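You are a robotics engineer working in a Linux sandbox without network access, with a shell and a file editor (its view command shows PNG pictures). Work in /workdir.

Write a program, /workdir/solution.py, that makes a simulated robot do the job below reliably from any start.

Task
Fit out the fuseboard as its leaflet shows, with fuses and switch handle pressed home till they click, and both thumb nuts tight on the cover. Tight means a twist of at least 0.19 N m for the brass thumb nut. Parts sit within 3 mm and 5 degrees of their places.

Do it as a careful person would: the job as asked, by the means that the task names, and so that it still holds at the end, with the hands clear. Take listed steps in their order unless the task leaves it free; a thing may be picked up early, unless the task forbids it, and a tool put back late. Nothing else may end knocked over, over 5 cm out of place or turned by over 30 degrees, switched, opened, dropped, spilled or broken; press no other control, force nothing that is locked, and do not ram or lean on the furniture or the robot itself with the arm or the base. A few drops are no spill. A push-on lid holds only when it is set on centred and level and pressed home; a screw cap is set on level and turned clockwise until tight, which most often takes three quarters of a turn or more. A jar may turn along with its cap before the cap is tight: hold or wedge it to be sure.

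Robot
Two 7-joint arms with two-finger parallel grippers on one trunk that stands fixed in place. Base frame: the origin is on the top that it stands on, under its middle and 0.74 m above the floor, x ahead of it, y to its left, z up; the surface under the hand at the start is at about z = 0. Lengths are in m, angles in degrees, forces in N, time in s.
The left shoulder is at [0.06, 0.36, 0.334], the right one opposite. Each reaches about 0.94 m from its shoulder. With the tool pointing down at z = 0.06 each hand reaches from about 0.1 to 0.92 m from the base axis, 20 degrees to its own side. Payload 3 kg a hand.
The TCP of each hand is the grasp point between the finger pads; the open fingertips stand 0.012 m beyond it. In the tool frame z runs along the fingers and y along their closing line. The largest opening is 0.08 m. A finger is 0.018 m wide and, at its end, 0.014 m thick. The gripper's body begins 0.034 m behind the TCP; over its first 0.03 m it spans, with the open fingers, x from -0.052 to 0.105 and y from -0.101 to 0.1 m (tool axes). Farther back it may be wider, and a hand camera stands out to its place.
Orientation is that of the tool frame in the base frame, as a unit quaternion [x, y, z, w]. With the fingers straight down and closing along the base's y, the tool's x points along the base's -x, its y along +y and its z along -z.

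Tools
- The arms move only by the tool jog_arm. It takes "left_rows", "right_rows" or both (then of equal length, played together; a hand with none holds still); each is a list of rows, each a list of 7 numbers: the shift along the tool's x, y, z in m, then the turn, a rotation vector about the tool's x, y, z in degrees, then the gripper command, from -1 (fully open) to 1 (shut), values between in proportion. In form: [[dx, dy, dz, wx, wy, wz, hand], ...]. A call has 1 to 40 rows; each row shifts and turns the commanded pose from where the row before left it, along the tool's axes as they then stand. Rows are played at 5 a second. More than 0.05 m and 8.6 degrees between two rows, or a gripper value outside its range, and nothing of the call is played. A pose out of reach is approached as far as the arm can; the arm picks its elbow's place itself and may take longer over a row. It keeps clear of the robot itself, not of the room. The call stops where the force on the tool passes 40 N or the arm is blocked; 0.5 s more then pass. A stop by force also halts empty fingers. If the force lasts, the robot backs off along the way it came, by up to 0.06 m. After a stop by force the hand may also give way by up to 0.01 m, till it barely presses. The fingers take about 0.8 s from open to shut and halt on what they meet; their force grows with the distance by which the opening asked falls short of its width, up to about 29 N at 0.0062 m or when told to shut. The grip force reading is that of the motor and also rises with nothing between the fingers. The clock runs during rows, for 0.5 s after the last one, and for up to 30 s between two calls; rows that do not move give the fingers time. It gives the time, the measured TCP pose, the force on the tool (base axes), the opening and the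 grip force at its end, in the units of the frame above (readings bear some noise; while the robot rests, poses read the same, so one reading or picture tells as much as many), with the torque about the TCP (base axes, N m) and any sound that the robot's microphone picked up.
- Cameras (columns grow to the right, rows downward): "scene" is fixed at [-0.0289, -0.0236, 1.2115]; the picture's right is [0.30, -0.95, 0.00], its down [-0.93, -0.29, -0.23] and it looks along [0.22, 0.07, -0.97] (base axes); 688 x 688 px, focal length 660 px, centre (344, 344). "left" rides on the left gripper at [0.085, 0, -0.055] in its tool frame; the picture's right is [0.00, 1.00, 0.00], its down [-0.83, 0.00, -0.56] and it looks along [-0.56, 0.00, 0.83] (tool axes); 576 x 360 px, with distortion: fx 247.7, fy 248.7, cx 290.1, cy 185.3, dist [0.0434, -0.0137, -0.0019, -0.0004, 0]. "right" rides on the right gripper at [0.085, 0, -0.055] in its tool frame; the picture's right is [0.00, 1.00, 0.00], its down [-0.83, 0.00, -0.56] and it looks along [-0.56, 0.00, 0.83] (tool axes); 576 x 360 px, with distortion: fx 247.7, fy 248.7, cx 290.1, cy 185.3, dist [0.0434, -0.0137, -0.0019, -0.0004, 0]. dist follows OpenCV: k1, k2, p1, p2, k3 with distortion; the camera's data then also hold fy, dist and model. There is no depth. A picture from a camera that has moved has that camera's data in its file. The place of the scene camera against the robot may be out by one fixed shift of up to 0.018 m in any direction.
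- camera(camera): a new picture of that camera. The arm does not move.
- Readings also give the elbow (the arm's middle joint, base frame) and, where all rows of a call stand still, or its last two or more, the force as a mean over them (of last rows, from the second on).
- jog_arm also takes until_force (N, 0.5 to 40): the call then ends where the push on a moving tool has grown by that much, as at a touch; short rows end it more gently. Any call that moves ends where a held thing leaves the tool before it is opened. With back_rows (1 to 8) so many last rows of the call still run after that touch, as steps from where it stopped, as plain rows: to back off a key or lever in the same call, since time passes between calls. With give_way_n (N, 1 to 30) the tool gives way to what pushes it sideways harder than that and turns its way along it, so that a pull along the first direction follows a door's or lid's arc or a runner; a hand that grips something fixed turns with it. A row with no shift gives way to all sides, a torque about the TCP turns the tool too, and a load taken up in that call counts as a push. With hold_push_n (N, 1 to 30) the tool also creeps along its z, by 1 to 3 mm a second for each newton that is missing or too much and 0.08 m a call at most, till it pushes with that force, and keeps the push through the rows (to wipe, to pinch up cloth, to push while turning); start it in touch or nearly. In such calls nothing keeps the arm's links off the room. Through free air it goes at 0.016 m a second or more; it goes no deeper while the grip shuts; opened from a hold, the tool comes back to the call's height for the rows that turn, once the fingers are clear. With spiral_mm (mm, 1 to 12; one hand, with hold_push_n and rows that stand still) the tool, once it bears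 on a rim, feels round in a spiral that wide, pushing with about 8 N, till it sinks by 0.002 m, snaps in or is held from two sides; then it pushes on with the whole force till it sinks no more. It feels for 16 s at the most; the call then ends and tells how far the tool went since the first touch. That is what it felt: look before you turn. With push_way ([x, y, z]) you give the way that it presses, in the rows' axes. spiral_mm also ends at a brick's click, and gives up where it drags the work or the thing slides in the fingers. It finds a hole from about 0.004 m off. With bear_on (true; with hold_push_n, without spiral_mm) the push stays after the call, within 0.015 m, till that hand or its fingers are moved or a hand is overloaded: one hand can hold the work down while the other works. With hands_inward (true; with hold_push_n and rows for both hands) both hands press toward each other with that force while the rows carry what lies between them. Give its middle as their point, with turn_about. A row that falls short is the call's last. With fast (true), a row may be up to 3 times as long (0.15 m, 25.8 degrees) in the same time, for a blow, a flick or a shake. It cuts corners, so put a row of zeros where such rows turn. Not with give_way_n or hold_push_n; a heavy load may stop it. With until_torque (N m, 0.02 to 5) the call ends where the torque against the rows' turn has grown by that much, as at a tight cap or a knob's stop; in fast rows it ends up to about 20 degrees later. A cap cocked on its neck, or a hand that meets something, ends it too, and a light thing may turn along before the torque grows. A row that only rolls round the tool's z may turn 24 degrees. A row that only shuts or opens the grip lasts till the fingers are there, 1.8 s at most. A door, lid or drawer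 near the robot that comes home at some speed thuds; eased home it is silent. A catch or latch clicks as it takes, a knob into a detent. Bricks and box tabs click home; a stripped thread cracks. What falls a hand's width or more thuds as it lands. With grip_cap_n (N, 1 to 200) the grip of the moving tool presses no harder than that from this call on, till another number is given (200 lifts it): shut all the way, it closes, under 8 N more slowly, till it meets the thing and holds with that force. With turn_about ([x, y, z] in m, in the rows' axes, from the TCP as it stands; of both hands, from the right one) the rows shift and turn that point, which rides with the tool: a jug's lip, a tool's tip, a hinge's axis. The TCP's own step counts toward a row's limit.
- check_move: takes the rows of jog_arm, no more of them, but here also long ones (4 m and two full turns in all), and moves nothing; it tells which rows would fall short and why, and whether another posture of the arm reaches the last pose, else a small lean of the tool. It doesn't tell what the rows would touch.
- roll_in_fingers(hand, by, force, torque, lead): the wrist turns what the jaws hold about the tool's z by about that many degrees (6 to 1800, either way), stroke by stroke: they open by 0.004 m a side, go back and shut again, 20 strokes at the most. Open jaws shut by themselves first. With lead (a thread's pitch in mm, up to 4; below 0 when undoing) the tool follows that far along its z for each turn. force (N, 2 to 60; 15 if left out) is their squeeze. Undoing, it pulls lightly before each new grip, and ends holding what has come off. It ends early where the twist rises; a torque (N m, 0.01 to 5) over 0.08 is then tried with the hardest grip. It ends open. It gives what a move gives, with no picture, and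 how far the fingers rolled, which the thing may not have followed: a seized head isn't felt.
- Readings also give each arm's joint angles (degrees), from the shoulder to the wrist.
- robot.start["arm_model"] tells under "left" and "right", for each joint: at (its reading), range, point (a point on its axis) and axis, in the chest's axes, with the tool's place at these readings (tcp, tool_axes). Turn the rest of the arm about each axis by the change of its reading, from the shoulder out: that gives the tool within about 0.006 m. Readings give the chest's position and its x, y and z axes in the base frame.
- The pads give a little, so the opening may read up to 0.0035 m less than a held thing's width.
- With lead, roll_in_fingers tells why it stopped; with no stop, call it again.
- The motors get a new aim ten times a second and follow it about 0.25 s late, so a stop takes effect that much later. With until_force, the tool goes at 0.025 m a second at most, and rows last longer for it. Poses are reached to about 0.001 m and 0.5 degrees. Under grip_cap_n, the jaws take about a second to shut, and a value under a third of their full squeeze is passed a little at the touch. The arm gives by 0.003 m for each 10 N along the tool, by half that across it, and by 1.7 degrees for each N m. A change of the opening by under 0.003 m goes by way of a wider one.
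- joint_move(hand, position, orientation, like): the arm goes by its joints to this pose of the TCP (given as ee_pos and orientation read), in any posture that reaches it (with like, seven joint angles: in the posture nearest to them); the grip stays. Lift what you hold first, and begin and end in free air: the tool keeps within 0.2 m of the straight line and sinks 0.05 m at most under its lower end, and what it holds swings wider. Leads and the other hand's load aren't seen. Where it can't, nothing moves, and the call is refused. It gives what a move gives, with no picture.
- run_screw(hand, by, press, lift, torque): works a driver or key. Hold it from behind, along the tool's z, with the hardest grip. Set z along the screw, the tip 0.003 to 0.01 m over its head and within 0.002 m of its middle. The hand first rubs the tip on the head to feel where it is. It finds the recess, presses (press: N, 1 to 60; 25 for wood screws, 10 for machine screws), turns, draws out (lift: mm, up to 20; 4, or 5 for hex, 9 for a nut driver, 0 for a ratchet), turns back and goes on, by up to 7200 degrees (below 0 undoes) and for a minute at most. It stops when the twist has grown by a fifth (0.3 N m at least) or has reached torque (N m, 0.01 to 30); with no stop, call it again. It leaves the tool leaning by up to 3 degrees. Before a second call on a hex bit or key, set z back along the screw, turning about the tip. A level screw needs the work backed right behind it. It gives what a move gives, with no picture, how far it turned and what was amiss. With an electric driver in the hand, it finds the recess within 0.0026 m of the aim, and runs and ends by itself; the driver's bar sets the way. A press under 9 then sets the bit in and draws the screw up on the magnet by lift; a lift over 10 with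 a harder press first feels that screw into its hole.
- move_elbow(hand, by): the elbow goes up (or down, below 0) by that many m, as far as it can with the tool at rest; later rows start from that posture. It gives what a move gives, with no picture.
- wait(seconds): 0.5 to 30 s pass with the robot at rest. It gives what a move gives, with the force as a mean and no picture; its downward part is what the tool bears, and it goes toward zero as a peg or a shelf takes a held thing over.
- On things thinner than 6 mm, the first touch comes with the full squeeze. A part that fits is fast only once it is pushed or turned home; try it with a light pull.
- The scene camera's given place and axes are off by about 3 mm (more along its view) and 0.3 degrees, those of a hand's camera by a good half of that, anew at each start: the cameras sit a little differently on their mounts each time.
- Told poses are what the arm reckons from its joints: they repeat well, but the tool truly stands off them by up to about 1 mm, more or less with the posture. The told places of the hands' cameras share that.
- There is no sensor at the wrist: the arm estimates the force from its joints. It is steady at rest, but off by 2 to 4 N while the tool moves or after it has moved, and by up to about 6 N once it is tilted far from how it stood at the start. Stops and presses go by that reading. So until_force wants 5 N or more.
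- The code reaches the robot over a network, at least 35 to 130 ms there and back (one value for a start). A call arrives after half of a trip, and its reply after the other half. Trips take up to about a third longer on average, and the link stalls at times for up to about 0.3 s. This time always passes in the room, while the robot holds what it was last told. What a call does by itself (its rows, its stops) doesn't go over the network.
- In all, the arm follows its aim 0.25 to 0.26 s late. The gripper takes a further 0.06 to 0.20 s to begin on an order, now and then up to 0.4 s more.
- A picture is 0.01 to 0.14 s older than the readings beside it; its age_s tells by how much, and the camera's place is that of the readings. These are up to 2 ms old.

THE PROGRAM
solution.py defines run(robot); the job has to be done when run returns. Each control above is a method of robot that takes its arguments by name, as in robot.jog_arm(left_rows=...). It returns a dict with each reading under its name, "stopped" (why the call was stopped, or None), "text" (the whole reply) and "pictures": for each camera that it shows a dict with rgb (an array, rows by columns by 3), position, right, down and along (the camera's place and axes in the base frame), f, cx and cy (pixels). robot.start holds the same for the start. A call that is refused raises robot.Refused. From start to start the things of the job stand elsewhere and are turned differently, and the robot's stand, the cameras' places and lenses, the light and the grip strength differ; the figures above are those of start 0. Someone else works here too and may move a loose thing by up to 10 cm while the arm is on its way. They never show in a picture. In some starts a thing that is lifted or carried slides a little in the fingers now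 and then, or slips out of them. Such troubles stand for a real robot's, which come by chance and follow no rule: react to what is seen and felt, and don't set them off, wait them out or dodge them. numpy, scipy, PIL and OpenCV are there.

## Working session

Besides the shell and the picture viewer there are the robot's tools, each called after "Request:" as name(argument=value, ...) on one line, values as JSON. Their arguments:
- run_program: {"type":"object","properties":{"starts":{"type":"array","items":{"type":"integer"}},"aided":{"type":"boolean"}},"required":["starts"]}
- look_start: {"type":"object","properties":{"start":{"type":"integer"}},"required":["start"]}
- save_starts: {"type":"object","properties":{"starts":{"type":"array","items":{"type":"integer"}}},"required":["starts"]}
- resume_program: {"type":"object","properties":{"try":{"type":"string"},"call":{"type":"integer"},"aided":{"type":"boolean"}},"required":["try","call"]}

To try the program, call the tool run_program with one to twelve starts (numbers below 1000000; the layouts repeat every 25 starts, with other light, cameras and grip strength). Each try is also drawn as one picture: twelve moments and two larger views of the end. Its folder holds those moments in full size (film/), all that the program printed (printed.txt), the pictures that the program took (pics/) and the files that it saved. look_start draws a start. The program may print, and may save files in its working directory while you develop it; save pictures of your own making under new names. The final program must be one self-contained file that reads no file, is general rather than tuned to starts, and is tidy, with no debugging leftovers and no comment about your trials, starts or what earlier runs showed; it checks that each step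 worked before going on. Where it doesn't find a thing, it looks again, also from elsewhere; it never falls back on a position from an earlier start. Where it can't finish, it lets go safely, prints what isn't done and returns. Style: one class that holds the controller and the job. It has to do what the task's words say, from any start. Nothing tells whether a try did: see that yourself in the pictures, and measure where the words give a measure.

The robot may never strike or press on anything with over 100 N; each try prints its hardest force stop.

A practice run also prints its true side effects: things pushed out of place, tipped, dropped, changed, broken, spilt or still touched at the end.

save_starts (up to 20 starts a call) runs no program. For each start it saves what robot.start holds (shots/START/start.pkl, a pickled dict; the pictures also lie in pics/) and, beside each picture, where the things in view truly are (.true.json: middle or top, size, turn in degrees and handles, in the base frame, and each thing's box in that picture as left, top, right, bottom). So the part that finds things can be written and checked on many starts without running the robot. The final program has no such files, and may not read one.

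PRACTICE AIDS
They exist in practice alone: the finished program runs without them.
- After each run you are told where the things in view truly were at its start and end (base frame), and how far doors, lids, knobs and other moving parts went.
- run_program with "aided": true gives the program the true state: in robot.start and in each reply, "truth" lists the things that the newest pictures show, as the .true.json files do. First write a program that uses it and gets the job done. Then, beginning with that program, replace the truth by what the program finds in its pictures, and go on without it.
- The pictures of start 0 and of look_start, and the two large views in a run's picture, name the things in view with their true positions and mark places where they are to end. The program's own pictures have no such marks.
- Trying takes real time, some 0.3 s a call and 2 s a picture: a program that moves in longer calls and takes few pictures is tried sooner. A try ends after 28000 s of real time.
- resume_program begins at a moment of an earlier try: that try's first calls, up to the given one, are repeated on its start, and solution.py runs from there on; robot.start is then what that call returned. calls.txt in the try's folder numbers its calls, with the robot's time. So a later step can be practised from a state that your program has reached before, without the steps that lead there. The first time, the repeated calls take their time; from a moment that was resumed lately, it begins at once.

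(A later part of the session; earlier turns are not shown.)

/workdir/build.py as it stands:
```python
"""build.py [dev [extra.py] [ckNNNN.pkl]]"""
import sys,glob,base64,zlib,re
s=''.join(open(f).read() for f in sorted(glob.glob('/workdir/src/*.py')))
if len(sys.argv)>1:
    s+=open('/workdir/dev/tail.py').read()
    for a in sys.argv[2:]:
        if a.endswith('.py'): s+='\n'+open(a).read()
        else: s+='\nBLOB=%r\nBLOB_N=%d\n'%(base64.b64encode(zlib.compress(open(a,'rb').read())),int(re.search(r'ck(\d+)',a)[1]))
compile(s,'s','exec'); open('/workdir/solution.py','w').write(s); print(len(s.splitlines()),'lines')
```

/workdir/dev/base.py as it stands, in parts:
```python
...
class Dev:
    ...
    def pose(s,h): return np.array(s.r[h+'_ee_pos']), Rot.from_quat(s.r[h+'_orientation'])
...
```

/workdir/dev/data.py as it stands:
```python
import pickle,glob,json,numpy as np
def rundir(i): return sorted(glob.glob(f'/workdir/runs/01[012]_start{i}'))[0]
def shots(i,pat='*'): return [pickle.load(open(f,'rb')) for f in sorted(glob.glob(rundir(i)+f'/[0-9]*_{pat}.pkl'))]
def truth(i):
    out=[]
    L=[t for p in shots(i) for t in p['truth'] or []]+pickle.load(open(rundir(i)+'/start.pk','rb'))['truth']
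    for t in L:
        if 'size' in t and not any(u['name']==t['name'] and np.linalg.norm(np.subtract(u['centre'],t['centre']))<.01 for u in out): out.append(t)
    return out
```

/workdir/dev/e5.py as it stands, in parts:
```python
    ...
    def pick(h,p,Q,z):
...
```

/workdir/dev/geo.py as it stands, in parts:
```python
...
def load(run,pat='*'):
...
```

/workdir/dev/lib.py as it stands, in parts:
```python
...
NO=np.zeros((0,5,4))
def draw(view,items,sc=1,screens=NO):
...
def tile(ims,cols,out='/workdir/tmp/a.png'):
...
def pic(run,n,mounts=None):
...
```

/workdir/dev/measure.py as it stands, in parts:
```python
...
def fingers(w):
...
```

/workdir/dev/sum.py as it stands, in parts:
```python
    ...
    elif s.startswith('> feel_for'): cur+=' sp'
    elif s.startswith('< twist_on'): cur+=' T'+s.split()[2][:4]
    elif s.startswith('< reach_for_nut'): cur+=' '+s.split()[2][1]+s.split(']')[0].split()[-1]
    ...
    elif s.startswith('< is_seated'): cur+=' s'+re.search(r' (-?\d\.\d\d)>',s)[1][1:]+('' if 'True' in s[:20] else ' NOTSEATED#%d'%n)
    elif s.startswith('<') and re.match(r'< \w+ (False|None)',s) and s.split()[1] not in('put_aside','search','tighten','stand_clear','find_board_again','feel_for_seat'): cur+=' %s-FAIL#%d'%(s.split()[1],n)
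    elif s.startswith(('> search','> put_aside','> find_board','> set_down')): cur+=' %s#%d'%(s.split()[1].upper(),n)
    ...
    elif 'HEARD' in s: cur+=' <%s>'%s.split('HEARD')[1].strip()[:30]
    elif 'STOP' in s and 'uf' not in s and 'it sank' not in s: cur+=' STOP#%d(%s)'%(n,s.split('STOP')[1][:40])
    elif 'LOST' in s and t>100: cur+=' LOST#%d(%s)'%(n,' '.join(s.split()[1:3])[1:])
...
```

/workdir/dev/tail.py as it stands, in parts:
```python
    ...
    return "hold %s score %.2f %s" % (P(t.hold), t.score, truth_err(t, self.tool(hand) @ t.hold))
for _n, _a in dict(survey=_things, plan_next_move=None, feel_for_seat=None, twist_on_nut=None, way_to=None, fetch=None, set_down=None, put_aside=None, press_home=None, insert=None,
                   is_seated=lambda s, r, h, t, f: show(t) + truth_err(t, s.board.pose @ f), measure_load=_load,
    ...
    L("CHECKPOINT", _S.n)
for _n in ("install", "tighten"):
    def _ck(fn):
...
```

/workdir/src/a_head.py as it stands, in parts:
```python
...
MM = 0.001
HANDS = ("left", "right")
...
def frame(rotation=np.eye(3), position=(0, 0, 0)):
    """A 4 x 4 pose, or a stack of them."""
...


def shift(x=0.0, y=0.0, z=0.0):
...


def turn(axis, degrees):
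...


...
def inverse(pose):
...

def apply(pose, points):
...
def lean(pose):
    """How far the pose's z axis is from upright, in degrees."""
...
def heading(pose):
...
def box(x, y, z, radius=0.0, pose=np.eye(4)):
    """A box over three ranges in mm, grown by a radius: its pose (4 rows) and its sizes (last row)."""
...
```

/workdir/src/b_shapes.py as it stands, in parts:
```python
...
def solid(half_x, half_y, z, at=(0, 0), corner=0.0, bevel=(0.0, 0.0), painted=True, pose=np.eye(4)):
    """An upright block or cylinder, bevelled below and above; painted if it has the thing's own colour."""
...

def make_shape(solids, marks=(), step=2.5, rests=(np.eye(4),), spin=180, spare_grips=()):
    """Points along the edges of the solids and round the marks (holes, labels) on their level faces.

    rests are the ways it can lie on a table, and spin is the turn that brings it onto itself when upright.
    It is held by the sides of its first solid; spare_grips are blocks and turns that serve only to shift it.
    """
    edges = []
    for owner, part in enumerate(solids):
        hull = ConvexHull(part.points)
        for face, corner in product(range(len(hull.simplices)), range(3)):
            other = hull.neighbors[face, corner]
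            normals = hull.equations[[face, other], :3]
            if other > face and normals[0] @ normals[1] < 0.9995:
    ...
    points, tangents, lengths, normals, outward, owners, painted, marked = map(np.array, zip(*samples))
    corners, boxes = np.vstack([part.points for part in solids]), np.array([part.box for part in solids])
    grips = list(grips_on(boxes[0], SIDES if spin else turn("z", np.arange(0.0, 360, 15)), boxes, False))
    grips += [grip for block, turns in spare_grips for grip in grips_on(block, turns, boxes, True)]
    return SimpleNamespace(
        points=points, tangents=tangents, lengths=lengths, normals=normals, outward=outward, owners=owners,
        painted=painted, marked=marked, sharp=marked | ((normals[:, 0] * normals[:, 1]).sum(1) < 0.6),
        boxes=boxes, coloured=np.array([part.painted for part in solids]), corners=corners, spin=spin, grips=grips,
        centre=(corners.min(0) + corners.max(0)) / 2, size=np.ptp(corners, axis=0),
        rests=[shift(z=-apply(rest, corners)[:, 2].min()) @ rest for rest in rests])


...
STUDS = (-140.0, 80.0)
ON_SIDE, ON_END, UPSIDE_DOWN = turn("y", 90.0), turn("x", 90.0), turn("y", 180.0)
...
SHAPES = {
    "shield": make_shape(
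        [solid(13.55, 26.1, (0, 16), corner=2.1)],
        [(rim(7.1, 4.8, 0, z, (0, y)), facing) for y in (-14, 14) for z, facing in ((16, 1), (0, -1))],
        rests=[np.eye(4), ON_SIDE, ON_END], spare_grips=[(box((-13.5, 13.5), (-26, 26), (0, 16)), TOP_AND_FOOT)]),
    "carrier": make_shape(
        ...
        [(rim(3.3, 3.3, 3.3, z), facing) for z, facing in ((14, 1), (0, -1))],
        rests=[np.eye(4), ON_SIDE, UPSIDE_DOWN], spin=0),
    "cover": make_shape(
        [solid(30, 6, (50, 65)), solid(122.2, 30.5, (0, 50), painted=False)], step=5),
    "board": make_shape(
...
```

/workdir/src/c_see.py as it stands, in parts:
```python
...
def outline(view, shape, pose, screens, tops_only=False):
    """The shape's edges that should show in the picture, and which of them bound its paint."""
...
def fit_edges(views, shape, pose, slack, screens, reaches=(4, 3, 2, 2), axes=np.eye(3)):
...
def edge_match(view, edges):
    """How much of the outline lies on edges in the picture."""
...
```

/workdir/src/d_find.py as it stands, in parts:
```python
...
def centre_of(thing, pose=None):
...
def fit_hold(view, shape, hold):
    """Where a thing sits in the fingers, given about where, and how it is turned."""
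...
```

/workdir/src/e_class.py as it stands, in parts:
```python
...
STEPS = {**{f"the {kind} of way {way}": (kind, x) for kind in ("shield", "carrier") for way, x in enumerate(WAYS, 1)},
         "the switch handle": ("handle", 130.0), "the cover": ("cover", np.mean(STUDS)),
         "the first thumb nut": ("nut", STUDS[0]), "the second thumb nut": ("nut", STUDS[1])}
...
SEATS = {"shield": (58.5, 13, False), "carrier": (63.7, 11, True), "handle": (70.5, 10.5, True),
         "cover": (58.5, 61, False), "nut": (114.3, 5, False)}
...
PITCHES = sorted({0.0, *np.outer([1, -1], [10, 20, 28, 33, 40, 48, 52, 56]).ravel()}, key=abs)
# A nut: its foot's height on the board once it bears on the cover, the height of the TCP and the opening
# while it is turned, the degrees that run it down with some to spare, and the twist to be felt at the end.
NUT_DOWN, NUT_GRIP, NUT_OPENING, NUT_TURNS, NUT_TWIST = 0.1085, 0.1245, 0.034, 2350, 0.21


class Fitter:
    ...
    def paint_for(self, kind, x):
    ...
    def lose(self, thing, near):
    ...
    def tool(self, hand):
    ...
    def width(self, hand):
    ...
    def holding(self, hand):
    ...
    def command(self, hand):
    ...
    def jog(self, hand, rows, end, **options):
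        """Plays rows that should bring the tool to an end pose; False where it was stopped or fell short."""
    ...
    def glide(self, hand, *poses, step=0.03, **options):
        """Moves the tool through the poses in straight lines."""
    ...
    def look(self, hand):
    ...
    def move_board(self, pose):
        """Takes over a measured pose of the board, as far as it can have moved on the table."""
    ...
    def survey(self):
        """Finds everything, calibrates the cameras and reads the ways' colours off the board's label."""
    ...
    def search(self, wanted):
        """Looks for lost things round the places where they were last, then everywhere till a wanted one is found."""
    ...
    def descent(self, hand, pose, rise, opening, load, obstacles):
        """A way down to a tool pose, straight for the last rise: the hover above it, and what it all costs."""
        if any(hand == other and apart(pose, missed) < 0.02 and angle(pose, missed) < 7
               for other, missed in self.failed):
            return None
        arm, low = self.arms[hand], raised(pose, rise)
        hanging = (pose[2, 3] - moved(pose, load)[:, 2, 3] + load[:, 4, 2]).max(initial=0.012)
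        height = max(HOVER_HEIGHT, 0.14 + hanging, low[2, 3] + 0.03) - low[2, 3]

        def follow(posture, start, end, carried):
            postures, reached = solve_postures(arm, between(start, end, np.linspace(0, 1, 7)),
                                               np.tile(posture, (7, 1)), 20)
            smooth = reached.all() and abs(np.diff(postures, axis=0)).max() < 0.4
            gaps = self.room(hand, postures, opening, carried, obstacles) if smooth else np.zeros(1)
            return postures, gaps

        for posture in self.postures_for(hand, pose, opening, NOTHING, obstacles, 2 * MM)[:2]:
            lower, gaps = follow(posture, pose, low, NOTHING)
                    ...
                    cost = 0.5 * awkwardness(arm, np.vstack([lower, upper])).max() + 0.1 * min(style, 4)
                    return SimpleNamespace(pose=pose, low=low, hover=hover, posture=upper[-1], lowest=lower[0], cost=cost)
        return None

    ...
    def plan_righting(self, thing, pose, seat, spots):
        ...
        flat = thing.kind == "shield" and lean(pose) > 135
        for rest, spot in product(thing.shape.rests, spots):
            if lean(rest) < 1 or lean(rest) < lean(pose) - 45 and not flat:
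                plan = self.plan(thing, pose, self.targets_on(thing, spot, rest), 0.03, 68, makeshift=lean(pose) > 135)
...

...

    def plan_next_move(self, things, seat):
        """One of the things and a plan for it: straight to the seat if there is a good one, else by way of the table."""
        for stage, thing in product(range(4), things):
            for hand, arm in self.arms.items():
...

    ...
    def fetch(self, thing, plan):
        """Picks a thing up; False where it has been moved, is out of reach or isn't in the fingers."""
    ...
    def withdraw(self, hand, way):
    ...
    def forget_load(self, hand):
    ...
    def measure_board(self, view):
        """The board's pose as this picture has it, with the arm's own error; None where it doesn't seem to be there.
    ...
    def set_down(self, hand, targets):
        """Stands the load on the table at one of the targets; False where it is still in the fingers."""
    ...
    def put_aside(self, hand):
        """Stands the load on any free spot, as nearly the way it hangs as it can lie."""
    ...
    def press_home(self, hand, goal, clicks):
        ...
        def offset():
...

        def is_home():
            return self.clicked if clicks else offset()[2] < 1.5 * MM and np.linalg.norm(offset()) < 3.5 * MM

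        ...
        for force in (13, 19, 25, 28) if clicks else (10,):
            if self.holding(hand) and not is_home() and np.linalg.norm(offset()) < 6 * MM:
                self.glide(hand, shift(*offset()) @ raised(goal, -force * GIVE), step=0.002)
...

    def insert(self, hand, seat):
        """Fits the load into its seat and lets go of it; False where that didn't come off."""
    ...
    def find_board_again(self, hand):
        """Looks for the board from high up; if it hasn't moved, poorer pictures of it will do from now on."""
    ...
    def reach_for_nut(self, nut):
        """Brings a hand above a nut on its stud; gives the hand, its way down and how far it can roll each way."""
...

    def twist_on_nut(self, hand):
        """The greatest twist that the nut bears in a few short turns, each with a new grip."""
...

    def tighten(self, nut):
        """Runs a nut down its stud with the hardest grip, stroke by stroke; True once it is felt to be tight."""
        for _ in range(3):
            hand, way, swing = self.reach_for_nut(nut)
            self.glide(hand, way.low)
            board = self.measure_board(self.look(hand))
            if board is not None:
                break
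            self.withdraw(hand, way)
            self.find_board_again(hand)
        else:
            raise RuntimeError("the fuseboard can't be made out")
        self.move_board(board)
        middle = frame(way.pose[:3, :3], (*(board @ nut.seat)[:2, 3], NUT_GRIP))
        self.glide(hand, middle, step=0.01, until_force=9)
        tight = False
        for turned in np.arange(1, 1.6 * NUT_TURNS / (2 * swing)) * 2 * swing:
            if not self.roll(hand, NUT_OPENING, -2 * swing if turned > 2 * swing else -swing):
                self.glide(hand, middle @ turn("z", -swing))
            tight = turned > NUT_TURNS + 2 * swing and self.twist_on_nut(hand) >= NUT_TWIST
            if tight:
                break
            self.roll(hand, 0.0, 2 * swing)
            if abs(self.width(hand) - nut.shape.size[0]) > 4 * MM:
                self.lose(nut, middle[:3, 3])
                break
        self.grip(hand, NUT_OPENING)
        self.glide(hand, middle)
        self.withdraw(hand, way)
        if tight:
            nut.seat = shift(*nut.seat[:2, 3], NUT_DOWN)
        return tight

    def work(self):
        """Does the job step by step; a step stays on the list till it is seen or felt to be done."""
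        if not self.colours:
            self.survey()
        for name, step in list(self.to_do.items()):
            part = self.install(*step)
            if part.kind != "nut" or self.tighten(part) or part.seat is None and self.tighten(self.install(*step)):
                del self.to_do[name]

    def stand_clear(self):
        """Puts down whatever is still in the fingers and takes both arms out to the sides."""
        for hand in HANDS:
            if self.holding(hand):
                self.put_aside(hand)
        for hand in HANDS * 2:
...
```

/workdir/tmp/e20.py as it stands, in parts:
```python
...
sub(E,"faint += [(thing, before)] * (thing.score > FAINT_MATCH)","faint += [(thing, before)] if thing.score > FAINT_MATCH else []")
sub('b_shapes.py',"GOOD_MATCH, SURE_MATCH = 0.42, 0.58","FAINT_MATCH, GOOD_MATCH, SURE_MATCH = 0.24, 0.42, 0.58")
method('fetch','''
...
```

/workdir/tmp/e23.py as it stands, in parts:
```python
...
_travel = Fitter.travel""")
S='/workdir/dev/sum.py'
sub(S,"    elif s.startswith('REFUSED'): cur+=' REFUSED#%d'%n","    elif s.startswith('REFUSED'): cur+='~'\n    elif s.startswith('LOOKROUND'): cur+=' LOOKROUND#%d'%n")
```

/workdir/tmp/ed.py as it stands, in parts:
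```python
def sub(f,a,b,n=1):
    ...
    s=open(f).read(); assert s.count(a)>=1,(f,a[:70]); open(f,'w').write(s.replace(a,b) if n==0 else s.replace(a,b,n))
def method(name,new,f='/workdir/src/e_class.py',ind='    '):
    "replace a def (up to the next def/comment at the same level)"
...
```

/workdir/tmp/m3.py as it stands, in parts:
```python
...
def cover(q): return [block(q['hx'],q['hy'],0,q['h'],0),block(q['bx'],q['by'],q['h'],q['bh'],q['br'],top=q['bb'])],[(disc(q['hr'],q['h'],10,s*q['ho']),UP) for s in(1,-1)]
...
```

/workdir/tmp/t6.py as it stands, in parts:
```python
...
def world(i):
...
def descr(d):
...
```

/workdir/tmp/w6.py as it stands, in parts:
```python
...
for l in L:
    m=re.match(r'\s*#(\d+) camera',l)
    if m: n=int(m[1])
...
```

```bash
cd /workdir && cat > tmp/e30.py <<'EOF'
import sys; sys.path.insert(0,'tmp')
from ed import *
E='e_class.py'
method('roll','''
    def roll(self, hand, opening, middle, degrees):
        """Sets the fingers, then turns the tool about its own axis till it stands so far clockwise of a middle pose."""
        self.openings[hand], by = opening, degrees - heading(inverse(middle) @ self.aims[hand])
        count = int(abs(by) / 24) + 1
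        steps = [0] + [round(by / count, 1)] * count + [0, 0]
        rows = [[0] * 5 + [step, self.command(hand)] for step in steps]
        return self.jog(hand, rows, self.aims[hand] @ turn("z", sum(steps)))
''')
method('twist_on_nut','''
    def feels_tight(self, hand):
        """Shuts the open fingers on the nut and turns it slowly; True where the twist rises to that of a tight nut."""
        self.openings[hand], steps = 0.0, (0, 6, 6, 6, 6)
        rows = [[0] * 5 + [step, self.command(hand)] for step in steps]
        self.jog(hand, rows, self.aims[hand] @ turn("z", sum(steps)), until_torque=NUT_TWIST)
        return "the torque grew" in str(self.readings["stopped"])
''')
method('tighten','''
    def tighten(self, nut):
        """Runs a nut down its stud stroke by stroke, till the fingers slip round it and its twist is felt twice."""
        for _ in range(3):
            hand, way, swing = self.reach_for_nut(nut)
            self.glide(hand, way.low)
            board = self.measure_board(self.look(hand))
            if board is not None:
                break
            self.withdraw(hand, way)
            self.find_board_again(hand)
        else:
            raise RuntimeError("the fuseboard can't be made out")
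        self.move_board(board)
        middle, felt = frame(way.pose[:3, :3], (*(board @ nut.seat)[:2, 3], NUT_GRIP)), 0
        self.glide(hand, middle, step=0.01, until_force=9, grip_cap_n=NUT_SQUEEZE)
        for turned in np.arange(0, 1.8 * NUT_TURNS, 2 * swing):
            if not self.roll(hand, NUT_OPENING, middle, -swing):
                self.glide(hand, middle @ turn("z", -swing))
            felt += turned > NUT_TURNS and self.feels_tight(hand)
            self.roll(hand, 0.0, middle, swing)
            if abs(self.width(hand) - nut.shape.size[0]) > 4 * MM:
                self.lose(nut, middle[:3, 3])
            if felt == 2 or nut.seat is None:
                break
        self.roll(hand, NUT_OPENING, middle, 0)
        self.withdraw(hand, way)
        return felt == 2 and nut.seat is not None

    def fasten(self, x):
        """Sets a nut on the stud at x and tightens it."""
        nut = None
        for _ in range(3):
            if nut is None or nut.seat is None:
                nut = self.install("nut", x)
            if self.tighten(nut):
                return
        raise RuntimeError("a thumb nut doesn't get tight")

    def free_nuts(self):
        """Shifts to a free spot each nut that couldn't be got at any more with the cover on."""
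        seat = seat_for("nut", STUDS[1])
        for nut in [thing for thing in self.things if thing.kind == "nut"]:
            self.failed.clear()
            for _ in range(4):
                self.search([nut])
                lying, self.cover.pose = self.cover.pose, self.board.pose @ seat_for(*STEPS["the cover"])
                hemmed_in = self.plan_next_move([nut], seat) is None
                self.cover.pose = lying
                plan = self.plan_next_move([nut], seat, stages=[2]) if hemmed_in else None
                if plan is None:
                    break
                self.carry_out(plan, seat)
''')
method('install','''
    def carry_out(self, plan, seat):
        """Fetches a part and seats it or sets it down, as planned; True where it has been seated."""
        hand, thing = plan.hand, plan.thing
        if self.fetch(thing, plan):
            if not plan.direct:
                self.set_down(hand, plan.target[None])
            elif self.insert(hand, seat) or self.holding(hand) and self.insert(hand, seat):
                return True
        if self.holding(hand):
            self.put_aside(hand)
            if plan.direct and self.loads[hand] is None:
                self.find_board_again(hand)
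        if self.loads[hand] is not None:
            print(f"The {thing.paint} {thing.kind} slipped out of the fingers.")
            self.forget_load(hand)
            self.lose(thing, self.tool(hand)[:3, 3])
        return False

    def install(self, kind, x):
        """Brings a loose part of the right colour into its seat at x on the board, and gives the part."""
        paint, seat, dead_ends = self.paint_for(kind, x), seat_for(kind, x), 0
        wanted = [thing for thing in self.things if (thing.kind, thing.paint) == (kind, paint) and thing.seat is None]
        self.failed.clear()
        for _ in range(20):
            self.search(wanted)
            found = [thing for thing in wanted if thing.pose is not None]
            plan = self.plan_next_move(sorted(found, key=lambda thing: lean(thing.pose) > 20), seat)
            if plan is None:
                dead_ends += 1
                if dead_ends == 3:
                    break
                for thing in found:
                    self.lose(thing, centre_of(thing))
                self.failed.clear()
            elif self.carry_out(plan, seat):
                return plan.thing
        raise RuntimeError(f"the {paint} {kind} can't be seated")
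''')
method('work','''
    def work(self):
        """Does the job step by step; a step stays on the list till it is seen or felt to be done."""
        if not self.colours:
            self.survey()
        for name, (kind, x) in list(self.to_do.items()):
            if kind == "cover":
                self.free_nuts()
            if kind == "nut":
                self.fasten(x)
            else:
                self.install(kind, x)
            del self.to_do[name]
''')
sub(E,'def plan_next_move(self, things, seat):','def plan_next_move(self, things, seat, stages=range(4)):')
sub(E,'for stage, thing in product(range(4), things):','for stage, thing in product(stages, things):')
sub(E,'''# A nut: its foot's height on the board once it bears on the cover, the height of the TCP and the opening
# while it is turned, the degrees that run it down with some to spare, and the twist to be felt at the end.
NUT_DOWN, NUT_GRIP, NUT_OPENING, NUT_TURNS, NUT_TWIST = 0.1085, 0.1245, 0.034, 2350, 0.21

''','''# Turning a nut: the height of the TCP, the opening between strokes, the squeeze (N), the degrees that run it
# down to the cover, and the twist to be felt at the end (N m).
NUT_GRIP, NUT_OPENING, NUT_SQUEEZE, NUT_TURNS, NUT_TWIST = 0.1245, 0.034, 32, 2150, 0.21


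def seat_for(kind, x):
    return shift(x * MM, 0, SEATS[kind][0] * MM)

''')
sub(E,'np.linalg.norm(offset()) < 3.5 * MM','np.linalg.norm(offset()) < 6 * MM')
sub(E,'''        for rest, spot in product(thing.shape.rests, spots):
            if lean(rest) < 1 or''','''        for rest, spot in product(thing.shape.rests + thing.shape.tilts, spots):
            if lean(rest) < 1 or''')
B='b_shapes.py'
sub(B,'rests=(np.eye(4),), spin=180, spare_grips=()):','rests=(np.eye(4),), tilts=(), spin=180, spare_grips=()):')
sub(B,'''    rests are the ways it can lie on a table, and spin is the turn that brings it onto itself when upright.
''','''    rests are the ways it can lie on a table; let go of at one of the tilts, it tips over onto one of those.
    spin is the turn that brings it onto itself when upright.
''')
sub(B,'''    return SimpleNamespace(
        points=points, tangents''','''    rests, tilts = ([shift(z=-apply(way, corners)[:, 2].min()) @ way for way in ways] for ways in (rests, tilts))
    return SimpleNamespace(
        points=points, tangents''')
sub(B,'''size=np.ptp(corners, axis=0),
        rests=[shift(z=-apply(rest, corners)[:, 2].min()) @ rest for rest in rests])''','''size=np.ptp(corners, axis=0), rests=rests, tilts=tilts)''')
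sub(B,'''        rests=[np.eye(4), ON_SIDE, UPSIDE_DOWN], spin=0),''','''        rests=[np.eye(4), ON_SIDE, UPSIDE_DOWN], tilts=[turn("y", 40.0), turn("y", 105.0)], spin=0,
        spare_grips=[(box((-12.4, 12.4), (-12.4, 12.4), (4, 14)), turn("z", np.arange(7.5, 360, 15)))]),''')
sub('/workdir/dev/tail.py','twist_on_nut=None','feels_tight=None, free_nuts=None')
sub('/workdir/dev/tail.py','for _n in ("install", "tighten"):','for _n in ("install", "tighten", "free_nuts"):')
sub('/workdir/dev/sum.py',"elif s.startswith('< twist_on'): cur+=' T'+s.split()[2][:4]","elif s.startswith('< feels_tight'): cur+=' T'+'+-'['False' in s]\n    elif s.startswith('> free_nuts'): print(cur); cur='#%d t%d free_nuts:'%(n,t)")
sub('/workdir/dev/sum.py',"'feel_for_seat')","'feel_for_seat','free_nuts','survey')")
sub('/workdir/dev/sum.py',"and 'it sank' not in s","and 'it sank' not in s and 'torque grew' not in s")
EOF
python tmp/e30.py && python build.py && grep -n "NUT_DOWN" src/*.py; for r in 0 20 5 9; do awk '/> install cover/,/< install/' runs/023_start$r/log.txt | grep -v "joint\|REFUSED" | cut -c1-170 | grep -v "obs <[a-z]* \(nut\|carr\|shie\)" | head -32; echo; done 2>/dev/null | head -70
```

```text
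1780 lines
> install cover -30
  > plan_next_move [<brown cover (477.5 370.9 -0.0 y77.3 l0.0) 0.00>] (-30.0 0.0 58.5 y0.0 l0.0)
  < plan_next_move <plan left c1.8 pick(477.5 370.9 66.5 y77.3 l180.0) hold(0.0 -0.0 66.5 y-0.0 l180.0) open 23.0 to(258.5 117.5 58.5 y58.6 l0.0)>  
  > fetch <brown cover (477.5 370.9 -0.0 y77.3 l0.0) 0.00> <plan left c1.8 pick(477.5 370.9 66.5 y77.3 l180.0) hold(0.0 -0.0 66.5 y-0.0 l180.0) open 23.0 to(258.5 117.5 5
    #408 t616 jog_a l 1  (176.4 -18.9 185.3 y58.6 l179.7) F [-1.3, -1.4, 0.6] Tz -0.05 w22.5 g0
    #411 camera left
      obs <brown cover (478.0 370.5 -0.2 y77.4 l0.0) 0.70> moved 0.6 0.1  
    #412 t622 jog_a l 4  (478.1 370.1 105.9 y77.3 l179.8) F [-0.3, -1.8, -0.2] Tz -0.08 w22.5 g0
    #413 camera left
      obs <brown cover (477.7 369.4 -0.2 y77.4 l0.1) 0.57> moved 1.1 0.1  
    #414 t624 jog_a l 9 uf9 (477.6 368.8 66.1 y77.2 l179.8) F [-1.0, -1.9, -0.1] Tz -0.07 w22.5 g0
    #415 t625 jog_a l 1  (477.5 368.8 66.2 y77.2 l179.8) F [-1.2, -2.3, 0.1] Tz -0.01 w11.7 g29
    #416 camera left
    #417 t626 jog_a l 2  (477.3 369.5 86.5 y77.3 l179.8) F [-0.5, -2.2, -2.9] Tz 0.09 w11.7 g29
    #418 t628 jog_a l 5  (477.1 370.6 207.0 y77.2 l179.9) F [-1.3, 0.4, -3.2] Tz -0.02 w11.7 g29
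  < fetch True  
  > insert left (-30.0 0.0 58.5 y0.0 l0.0)
    > way_to left arr(2, 4, 4) 0.069
    < way_to <way (258.5 117.2 124.8 y58.5 l179.7)>  
    > measure_load left
      #421 camera left
    < measure_load <ns>  hold (0.0 0.1 66.3 y-0.1 l179.7) score 0.64 TRUE err [-0.7 -1.4  0.1] yaw -121.0 tilt 0 z [0.157, 0.223]
    > measure_board <ns>
    < measure_board (242.8 91.9 0.0 y-121.4 l0.0)  score 0.58
    #422 t634 jog_a l 3  (258.4 117.6 194.4 y58.7 l179.5) F [0.7, -2.5, -0.5] Tz 0.08 w11.7 g29
    > measure_load left
      #423 camera left
    < measure_load <ns>  hold (0.0 0.1 66.3 y-0.1 l179.7) score 0.67 TRUE err [-0.7 -1.  -0.4] yaw -121.0 tilt 0 z [0.128, 0.193]
    > measure_board <ns>
    < measure_board (242.8 91.9 0.0 y-121.4 l0.0)  score 0.58
    #424 t636 jog_a l 1  (258.6 117.4 188.2 y58.7 l179.5) F [-0.4, -1.6, -1.5] Tz 0.11 w11.7 g29
    > press_home left (258.5 117.2 124.8 y58.5 l179.7) False

> install cover -30
  > plan_next_move [<brown cover (343.0 468.2 -0.0 y177.5 l0.0) 0.63>] (-30.0 0.0 58.5 y0.0 l0.0)
  < plan_next_move <plan left c2.0 pick(343.4 468.2 68.1 y177.5 l170.0) hold(-11.5 0.0 67.1 y-0.0 l170.0) open 23.0 to(284.0 -19.0 58.5 y90.4 l0.0)>  
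  > fetch <brown cover (343.0 468.2 -0.0 y177.5 l0.0) 0.63> <plan left c2.0 pick(343.4 468.2 68.1 y177.5 l170.0) hold(-11.5 0.0 67.1 y-0.0 l170.0) open 23.0 to(284.0 -19.
    #508 t789 jog_a l 1  (138.2 828.6 263.8 y-149.2 l148.2) F [0.6, -0.4, 0.9] Tz -0.05 w23.3 g0
    #511 camera left
      obs <brown cover (342.0 467.6 -0.1 y177.7 l0.0) 0.72> moved 1.1 0.2  
    #512 t793 jog_a l 4  (342.2 467.7 107.4 y177.8 l169.9) F [1.3, -0.6, -0.3] Tz 0.06 w23.3 g0
    #513 camera left
      obs <brown cover (343.3 467.6 -0.3 y177.6 l0.0) 0.53> moved 1.4 0.1  
    #514 t796 jog_a l 9 uf9 (343.9 467.5 67.6 y177.8 l170.0) F [0.7, 0.5, 0.7] Tz 0.19 w23.3 g0
    #515 t797 jog_a l 1  (343.9 467.5 67.6 y177.8 l170.0) F [1.1, -0.1, 1.6] Tz 0.15 w11.8 g24
    #516 camera left
    #517 t798 jog_a l 2  (344.1 467.1 87.4 y177.8 l170.0) F [1.2, 0.6, -0.7] Tz -0.18 w11.8 g24
    #518 t799 jog_a l 5  (351.5 467.2 208.4 y177.7 l170.0) F [1.3, 0.3, -2.3] Tz -0.16 w11.8 g24
  < fetch True  
  > insert left (-30.0 0.0 58.5 y0.0 l0.0)
    > way_to left arr(2, 4, 4) 0.069
    < way_to <way (284.4 -19.5 126.2 y90.7 l170.1)>  
    > measure_load left
      #521 camera left
    < measure_load <ns>  hold (-11.2 -0.5 66.8 y0.2 l170.1) score 0.35 TRUE err [-0.7 -1.  -0.4] yaw 91.0 tilt 0 z [0.157, 0.223]
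    > measure_board <ns>
    < measure_board (284.2 -49.0 0.0 y-89.6 l0.0)  score 0.49
    #522 t804 jog_a l 3  (284.9 -19.8 195.5 y90.8 l169.9) F [0.8, -0.5, -0.3] Tz 0.01 w11.8 g24
    > measure_load left
      #523 camera left
    < measure_load <ns>  hold (-12.5 -0.7 67.5 y0.2 l170.1) score 0.40 TRUE err [-0.5 -2.4 -0.6] yaw 91.0 tilt 0 z [0.128, 0.193]
    > measure_board <ns>
    < measure_board (284.2 -49.0 0.0 y-89.6 l0.0)  score 0.49
    #524 t805 jog_a l 1  (284.7 -18.3 190.2 y90.8 l169.9) F [0.5, -0.8, -1.4] Tz 0.08 w11.8 g24
    > press_home left (284.6 -18.3 127.1 y90.7 l170.1) False

> install cover -30
  > plan_next_move [<brown cover (400.9 439.3 -0.0 y89.8 l0.0) 0.00>] (-30.0 0.0 58.5 y0.0 l0.0)
  < plan_next_move <plan left c2.1 pick(400.9 439.3 66.5 y89.8 l180.0) hold(-0.0 0.0 66.5 y-0.0 l180.0) open 23.0 to(339.4 146.8 58.5 y90.1 l0.0)>  
  > fetch <brown cover (400.9 439.3 -0.0 y89.8 l0.0) 0.00> <plan left c2.1 pick(400.9 439.3 66.5 y89.8 l180.0) hold(-0.0 0.0 66.5 y-0.0 l180.0) open 23.0 to(339.4 146.8 5
```

```bash
cd /workdir && export OMP_NUM_THREADS=1 OPENBLAS_NUM_THREADS=1 && cat > tmp/e31.py <<'EOF'
import sys; sys.path.insert(0,'tmp')
from ed import *
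E='e_class.py'
sub(E,'''        """Sets a nut on the stud at x and tightens it."""''','''        """Sets a nut on the stud at x and tightens it; True once it is tight."""''')
sub(E,'''                return
        raise RuntimeError("a thumb nut doesn't get tight")''','''                return True
        return False''')
sub(E,'''            if kind == "nut":
                self.fasten(x)
            else:
                self.install(kind, x)
            del self.to_do[name]''','''            if self.fasten(x) if kind == "nut" else self.install(kind, x):
                del self.to_do[name]''')
EOF
python tmp/e31.py; cat > tmp/t12.py <<'EOF'
import sys; sys.path.insert(0,'dev')
from lib import *
ims=[]
for run,ns in (('023_start0',(411,413,416)),('023_start20',(511,513,516))):
    for n in ns:
        v=pic(run,n); t=[t for t in v.truth if 'cover' in t['name'] and 'size' in t][0]
        c=v.ck.cover.pose; yaw=t['yaw']; yaw=heading(c)
        P=shift(*t['centre'][:2])@turn('z',yaw)
        F=fit_edges([v],SHAPES['cover'],P,[5,5,.4,.05,.05,8],NO)
        print(run,n,t['centre'],t['size'],t['yaw'],(inverse(P)@F)[:3,3]*1e3, 'cam side',(inverse(P)@v.told)[0,3].round(3))
        im=draw(v,[(SHAPES['cover'],P)],2); ims.append(im[:, 300:850])
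tile(ims,3)
EOF
python tmp/t12.py
```

```text
023_start0 411 [0.478, 0.371, 0.033] [0.244, 0.061, 0.065] -103.0 [-0.072 -0.083 -0.111] cam side 0.085
023_start0 413 [0.478, 0.371, 0.033] [0.244, 0.061, 0.065] -103.0 [-1.579 -0.097 -0.192] cam side 0.084
023_start0 416 [0.478, 0.371, 0.033] [0.244, 0.061, 0.065] -103.0 [-0.011  0.108 -0.189] cam side 0.082
023_start20 511 [0.343, 0.468, 0.033] [0.244, 0.061, 0.065] 178.0 [ 0.956  0.402 -0.052] cam side 0.065
023_start20 513 [0.343, 0.468, 0.033] [0.244, 0.061, 0.065] 178.0 [-0.344  0.421 -0.282] cam side 0.075
023_start20 516 [0.343, 0.467, 0.033] [0.244, 0.061, 0.065] 177.0 [-0.056 -0.015 -0.169] cam side 0.074
```

View /workdir/tmp/a.png

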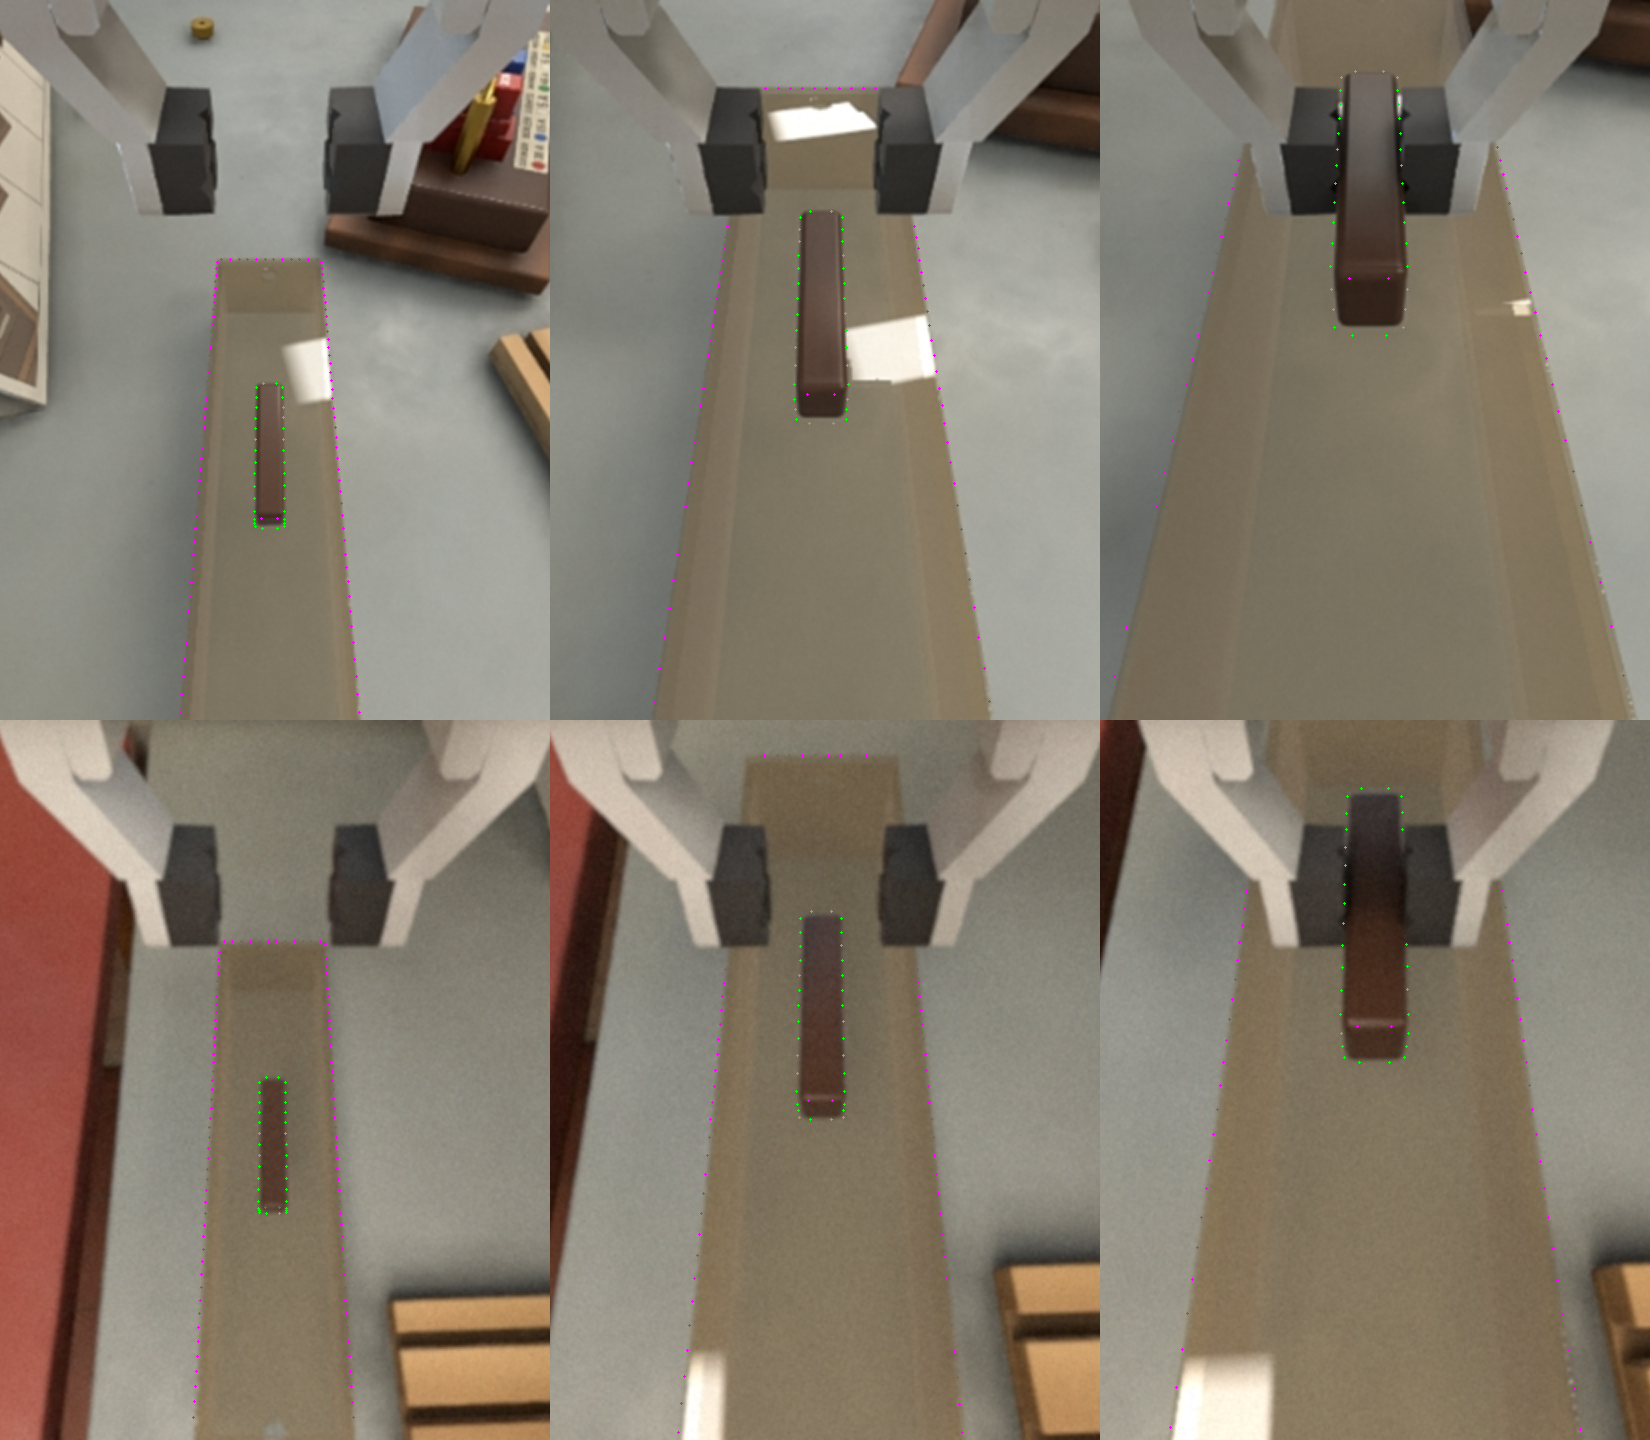

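```bash
cd /workdir && export OMP_NUM_THREADS=1 OPENBLAS_NUM_THREADS=1 && cat > tmp/t12.py <<'EOF'
import sys; sys.path.insert(0,'dev')
from lib import *
sets=[]
for r in (0,20,5,9):
    txt=open(f'runs/023_start{r}/log.txt').read(); seg=txt[txt.index('> install cover'):]; seg=seg[:seg.index('< fetch True')]
    ns=[int(x) for x in re.findall(r'#(\d+) camera',seg)][-3:]
    V=[pic(f'023_start{r}',n) for n in ns]; t=[t for t in V[0].truth if 'cover' in t['name'] and 'size' in t][0]
    sets.append((V,shift(*t['centre'][:2])@turn('z',heading(V[0].ck.cover.pose))))
res=[]
for hl,hw,top,c,b in product((28,28.5,29,29.5,30),(5.8,6),(64.5,65),(0,1.5),(0,1.5)):
    S=make_shape([solid(hl,hw,(50,top),corner=c,bevel=(0,b)),solid(122.2,30.5,(0,50),painted=False)],step=5)
    Bar=make_shape([solid(hl,hw,(50,top),corner=c,bevel=(0,b))],step=2)
    errs=[];sc=[]
    for V,P in sets:
        P0=fit_edges(V[:1],S,P,[5,5,.4,.05,.05,8],NO); P1=fit_edges(V[1:2],S,P0,[5,5,.4,.05,.05,8],NO); P2=V[2].tool@fit_hold(V[2],S,inverse(V[2].tool)@P1)
        side=np.sign((inverse(P)@V[0].told)[0,3])
        errs.append([(inverse(P)@Q)[0,3]*1e3*side for Q in (P0,P1,P2)])
        sc.append([edge_match(v,outline(v,Bar,Q,NO)) for v,Q in zip(V,(P0,P1,P2))])
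    res.append((np.mean(sc),(hl,hw,top,c,b),np.mean(errs,0),np.std(errs,0)))
res.sort(key=lambda r:-r[0])
for r in res[:14]+[r for r in res if r[1]==(30,6,65,0,0)]: print('%.3f'%r[0],*r[1:])
EOF
timeout 570 python tmp/t12.py
```

```text
0.755 (29.5, 5.8, 64.5, 1.5, 0) [-0.185 -0.731 -0.707] [0.441 0.764 0.961]
0.747 (29, 5.8, 64.5, 1.5, 0) [ 0.129 -0.217 -0.444] [0.428 0.558 0.754]
0.741 (29, 5.8, 65, 1.5, 0) [ 0.137 -0.169 -0.25 ] [0.43  0.569 0.663]
0.728 (29.5, 5.8, 65, 1.5, 0) [-0.127 -0.714 -0.306] [0.423 0.681 1.061]
0.723 (29.5, 6, 65, 1.5, 1.5) [-0.162 -0.839 -0.999] [0.454 0.733 0.826]
0.720 (30, 6, 64.5, 1.5, 1.5) [-0.359 -1.287 -1.484] [0.566 0.733 0.837]
0.719 (29.5, 6, 64.5, 1.5, 1.5) [-0.16  -0.875 -1.026] [0.464 0.661 0.81 ]
0.717 (29, 5.8, 64.5, 0, 0) [ 0.102 -0.2   -0.481] [0.411 0.578 0.728]
0.715 (29.5, 5.8, 64.5, 0, 0) [-0.21  -0.732 -0.801] [0.425 0.738 0.916]
0.715 (28.5, 5.8, 65, 1.5, 0) [0.406 0.219 0.058] [0.385 0.464 0.595]
0.713 (28.5, 5.8, 64.5, 1.5, 0) [0.391 0.237 0.134] [0.417 0.504 0.811]
0.713 (29.5, 6, 64.5, 1.5, 0) [-0.211 -0.805 -0.863] [0.449 0.785 0.894]
0.712 (29, 6, 65, 1.5, 1.5) [ 0.237 -0.621 -0.65 ] [0.37  0.547 0.749]
0.711 (30, 5.8, 64.5, 1.5, 0) [ 0.043 -1.129 -1.149] [0.565 0.734 1.039]
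0.587 (30, 6, 65, 0, 0) [ 0.138 -1.151 -1.345] [0.672 0.755 1.243]
```

```bash
cd /workdir && export OMP_NUM_THREADS=1 OPENBLAS_NUM_THREADS=1 && python - <<'EOF'
import sys; sys.path.insert(0,'tmp')
from ed import *
sub('b_shapes.py','solid(30, 6, (50, 65)), solid','solid(29, 5.8, (50, 65), corner=1.5), solid')
EOF
cat > tmp/t13.py <<'EOF'
import sys; sys.path.insert(0,'tmp')
from t6 import *
def setup(i,upto):
    f=world(i); S=steps()
    for k,c,seat in S[:upto]:
        t=[t for t in f.things if t.kind==k and t.paint==c and t.seat is None][0]; t.seat=seat; t.pose=f.board.pose@seat
    return f,S[upto]
def chain(f,t,seat,**k):
    s=''; t0=time.time()
    for n in range(5):
        d=f.plan_next_move([t],seat,**(k if n==0 else {}))
        if d is None: s+=' [(%.2f,%.2f) lean %.0f FAIL]'%(*t.pose[:2,3],lean(t.pose)); break
        for h in HANDS: f.readings[h+'_joint angles']=np.degrees(d.pick.posture if h==d.hand else f.parked[h])
        if d.direct: s+=' '+descr(d); break
        s+=' [(%.2f,%.2f) l%.0f: y%.0f %s to (%.2f,%.2f) l%.0f]'%(*t.pose[:2,3],lean(t.pose),heading(d.pick.pose),descr(d),*d.target[:2,3],lean(d.target)); t.pose=d.target
        for r in t.shape.tilts:
            if abs(lean(r)-lean(t.pose))<1: t.pose=t.pose@inverse(r)@t.shape.rests[int(lean(r)>80)]
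    print(s,'%.0fs'%(time.time()-t0),flush=True)
if __name__=='__main__':
    f,(k,c,seat)=setup(2,13); t=[t for t in f.things if t.kind=='nut' and t.pose[0,3]<.25][0]
    chain(f,t,seat_for('nut',80.),stages=[2])
    for n in (8,16,20,28):
        i,j,p=pickle.load(open(f'tmp/fail_1_{n}.pkl','rb')); f,(k,c,seat)=setup(i,j)
        t=[t for t in f.things if t.kind==k and t.paint==c and t.seat is None][0]; t.pose=p; print(i,k,end=''); chain(f,t,seat)
EOF
timeout 570 python tmp/t13.py
```

```text
 [(0.22,-0.32) l0: y23 l0>0 w25 to (0.57,0.05) l0] l0 16s
8 nut [(0.18,-0.04) l90: y-127 r20>30 w25 to (0.38,-0.17) l40] r10 10s
16 nut [(0.39,-0.36) l180: y59 l20>55 w25!6 to (0.42,-0.42) l105] [(0.42,-0.42) l90: y-30 r10>40 w25 to (0.50,-0.40) l40] r0 27s
9 nut [(0.37,-0.06) l180: y93 l0>0 w25 to (0.43,-0.12) l180] [(0.43,-0.12) l180: y-57 r48>27 w25!6 to (0.48,-0.08) l105] [(0.48,-0.08) l90: y150 r0>50 w25 to (0.43,-0.12) l40] r0 88s
19 nut [(0.52,-0.37) l180: y176 r20>55 w25!7 to (0.45,-0.41) l105] [(0.45,-0.41) l90: y120 r0>50 w25 to (0.53,-0.38) l40] r0 35s
```

```bash
cd /workdir && python build.py dev
```

```text
1899 lines
```

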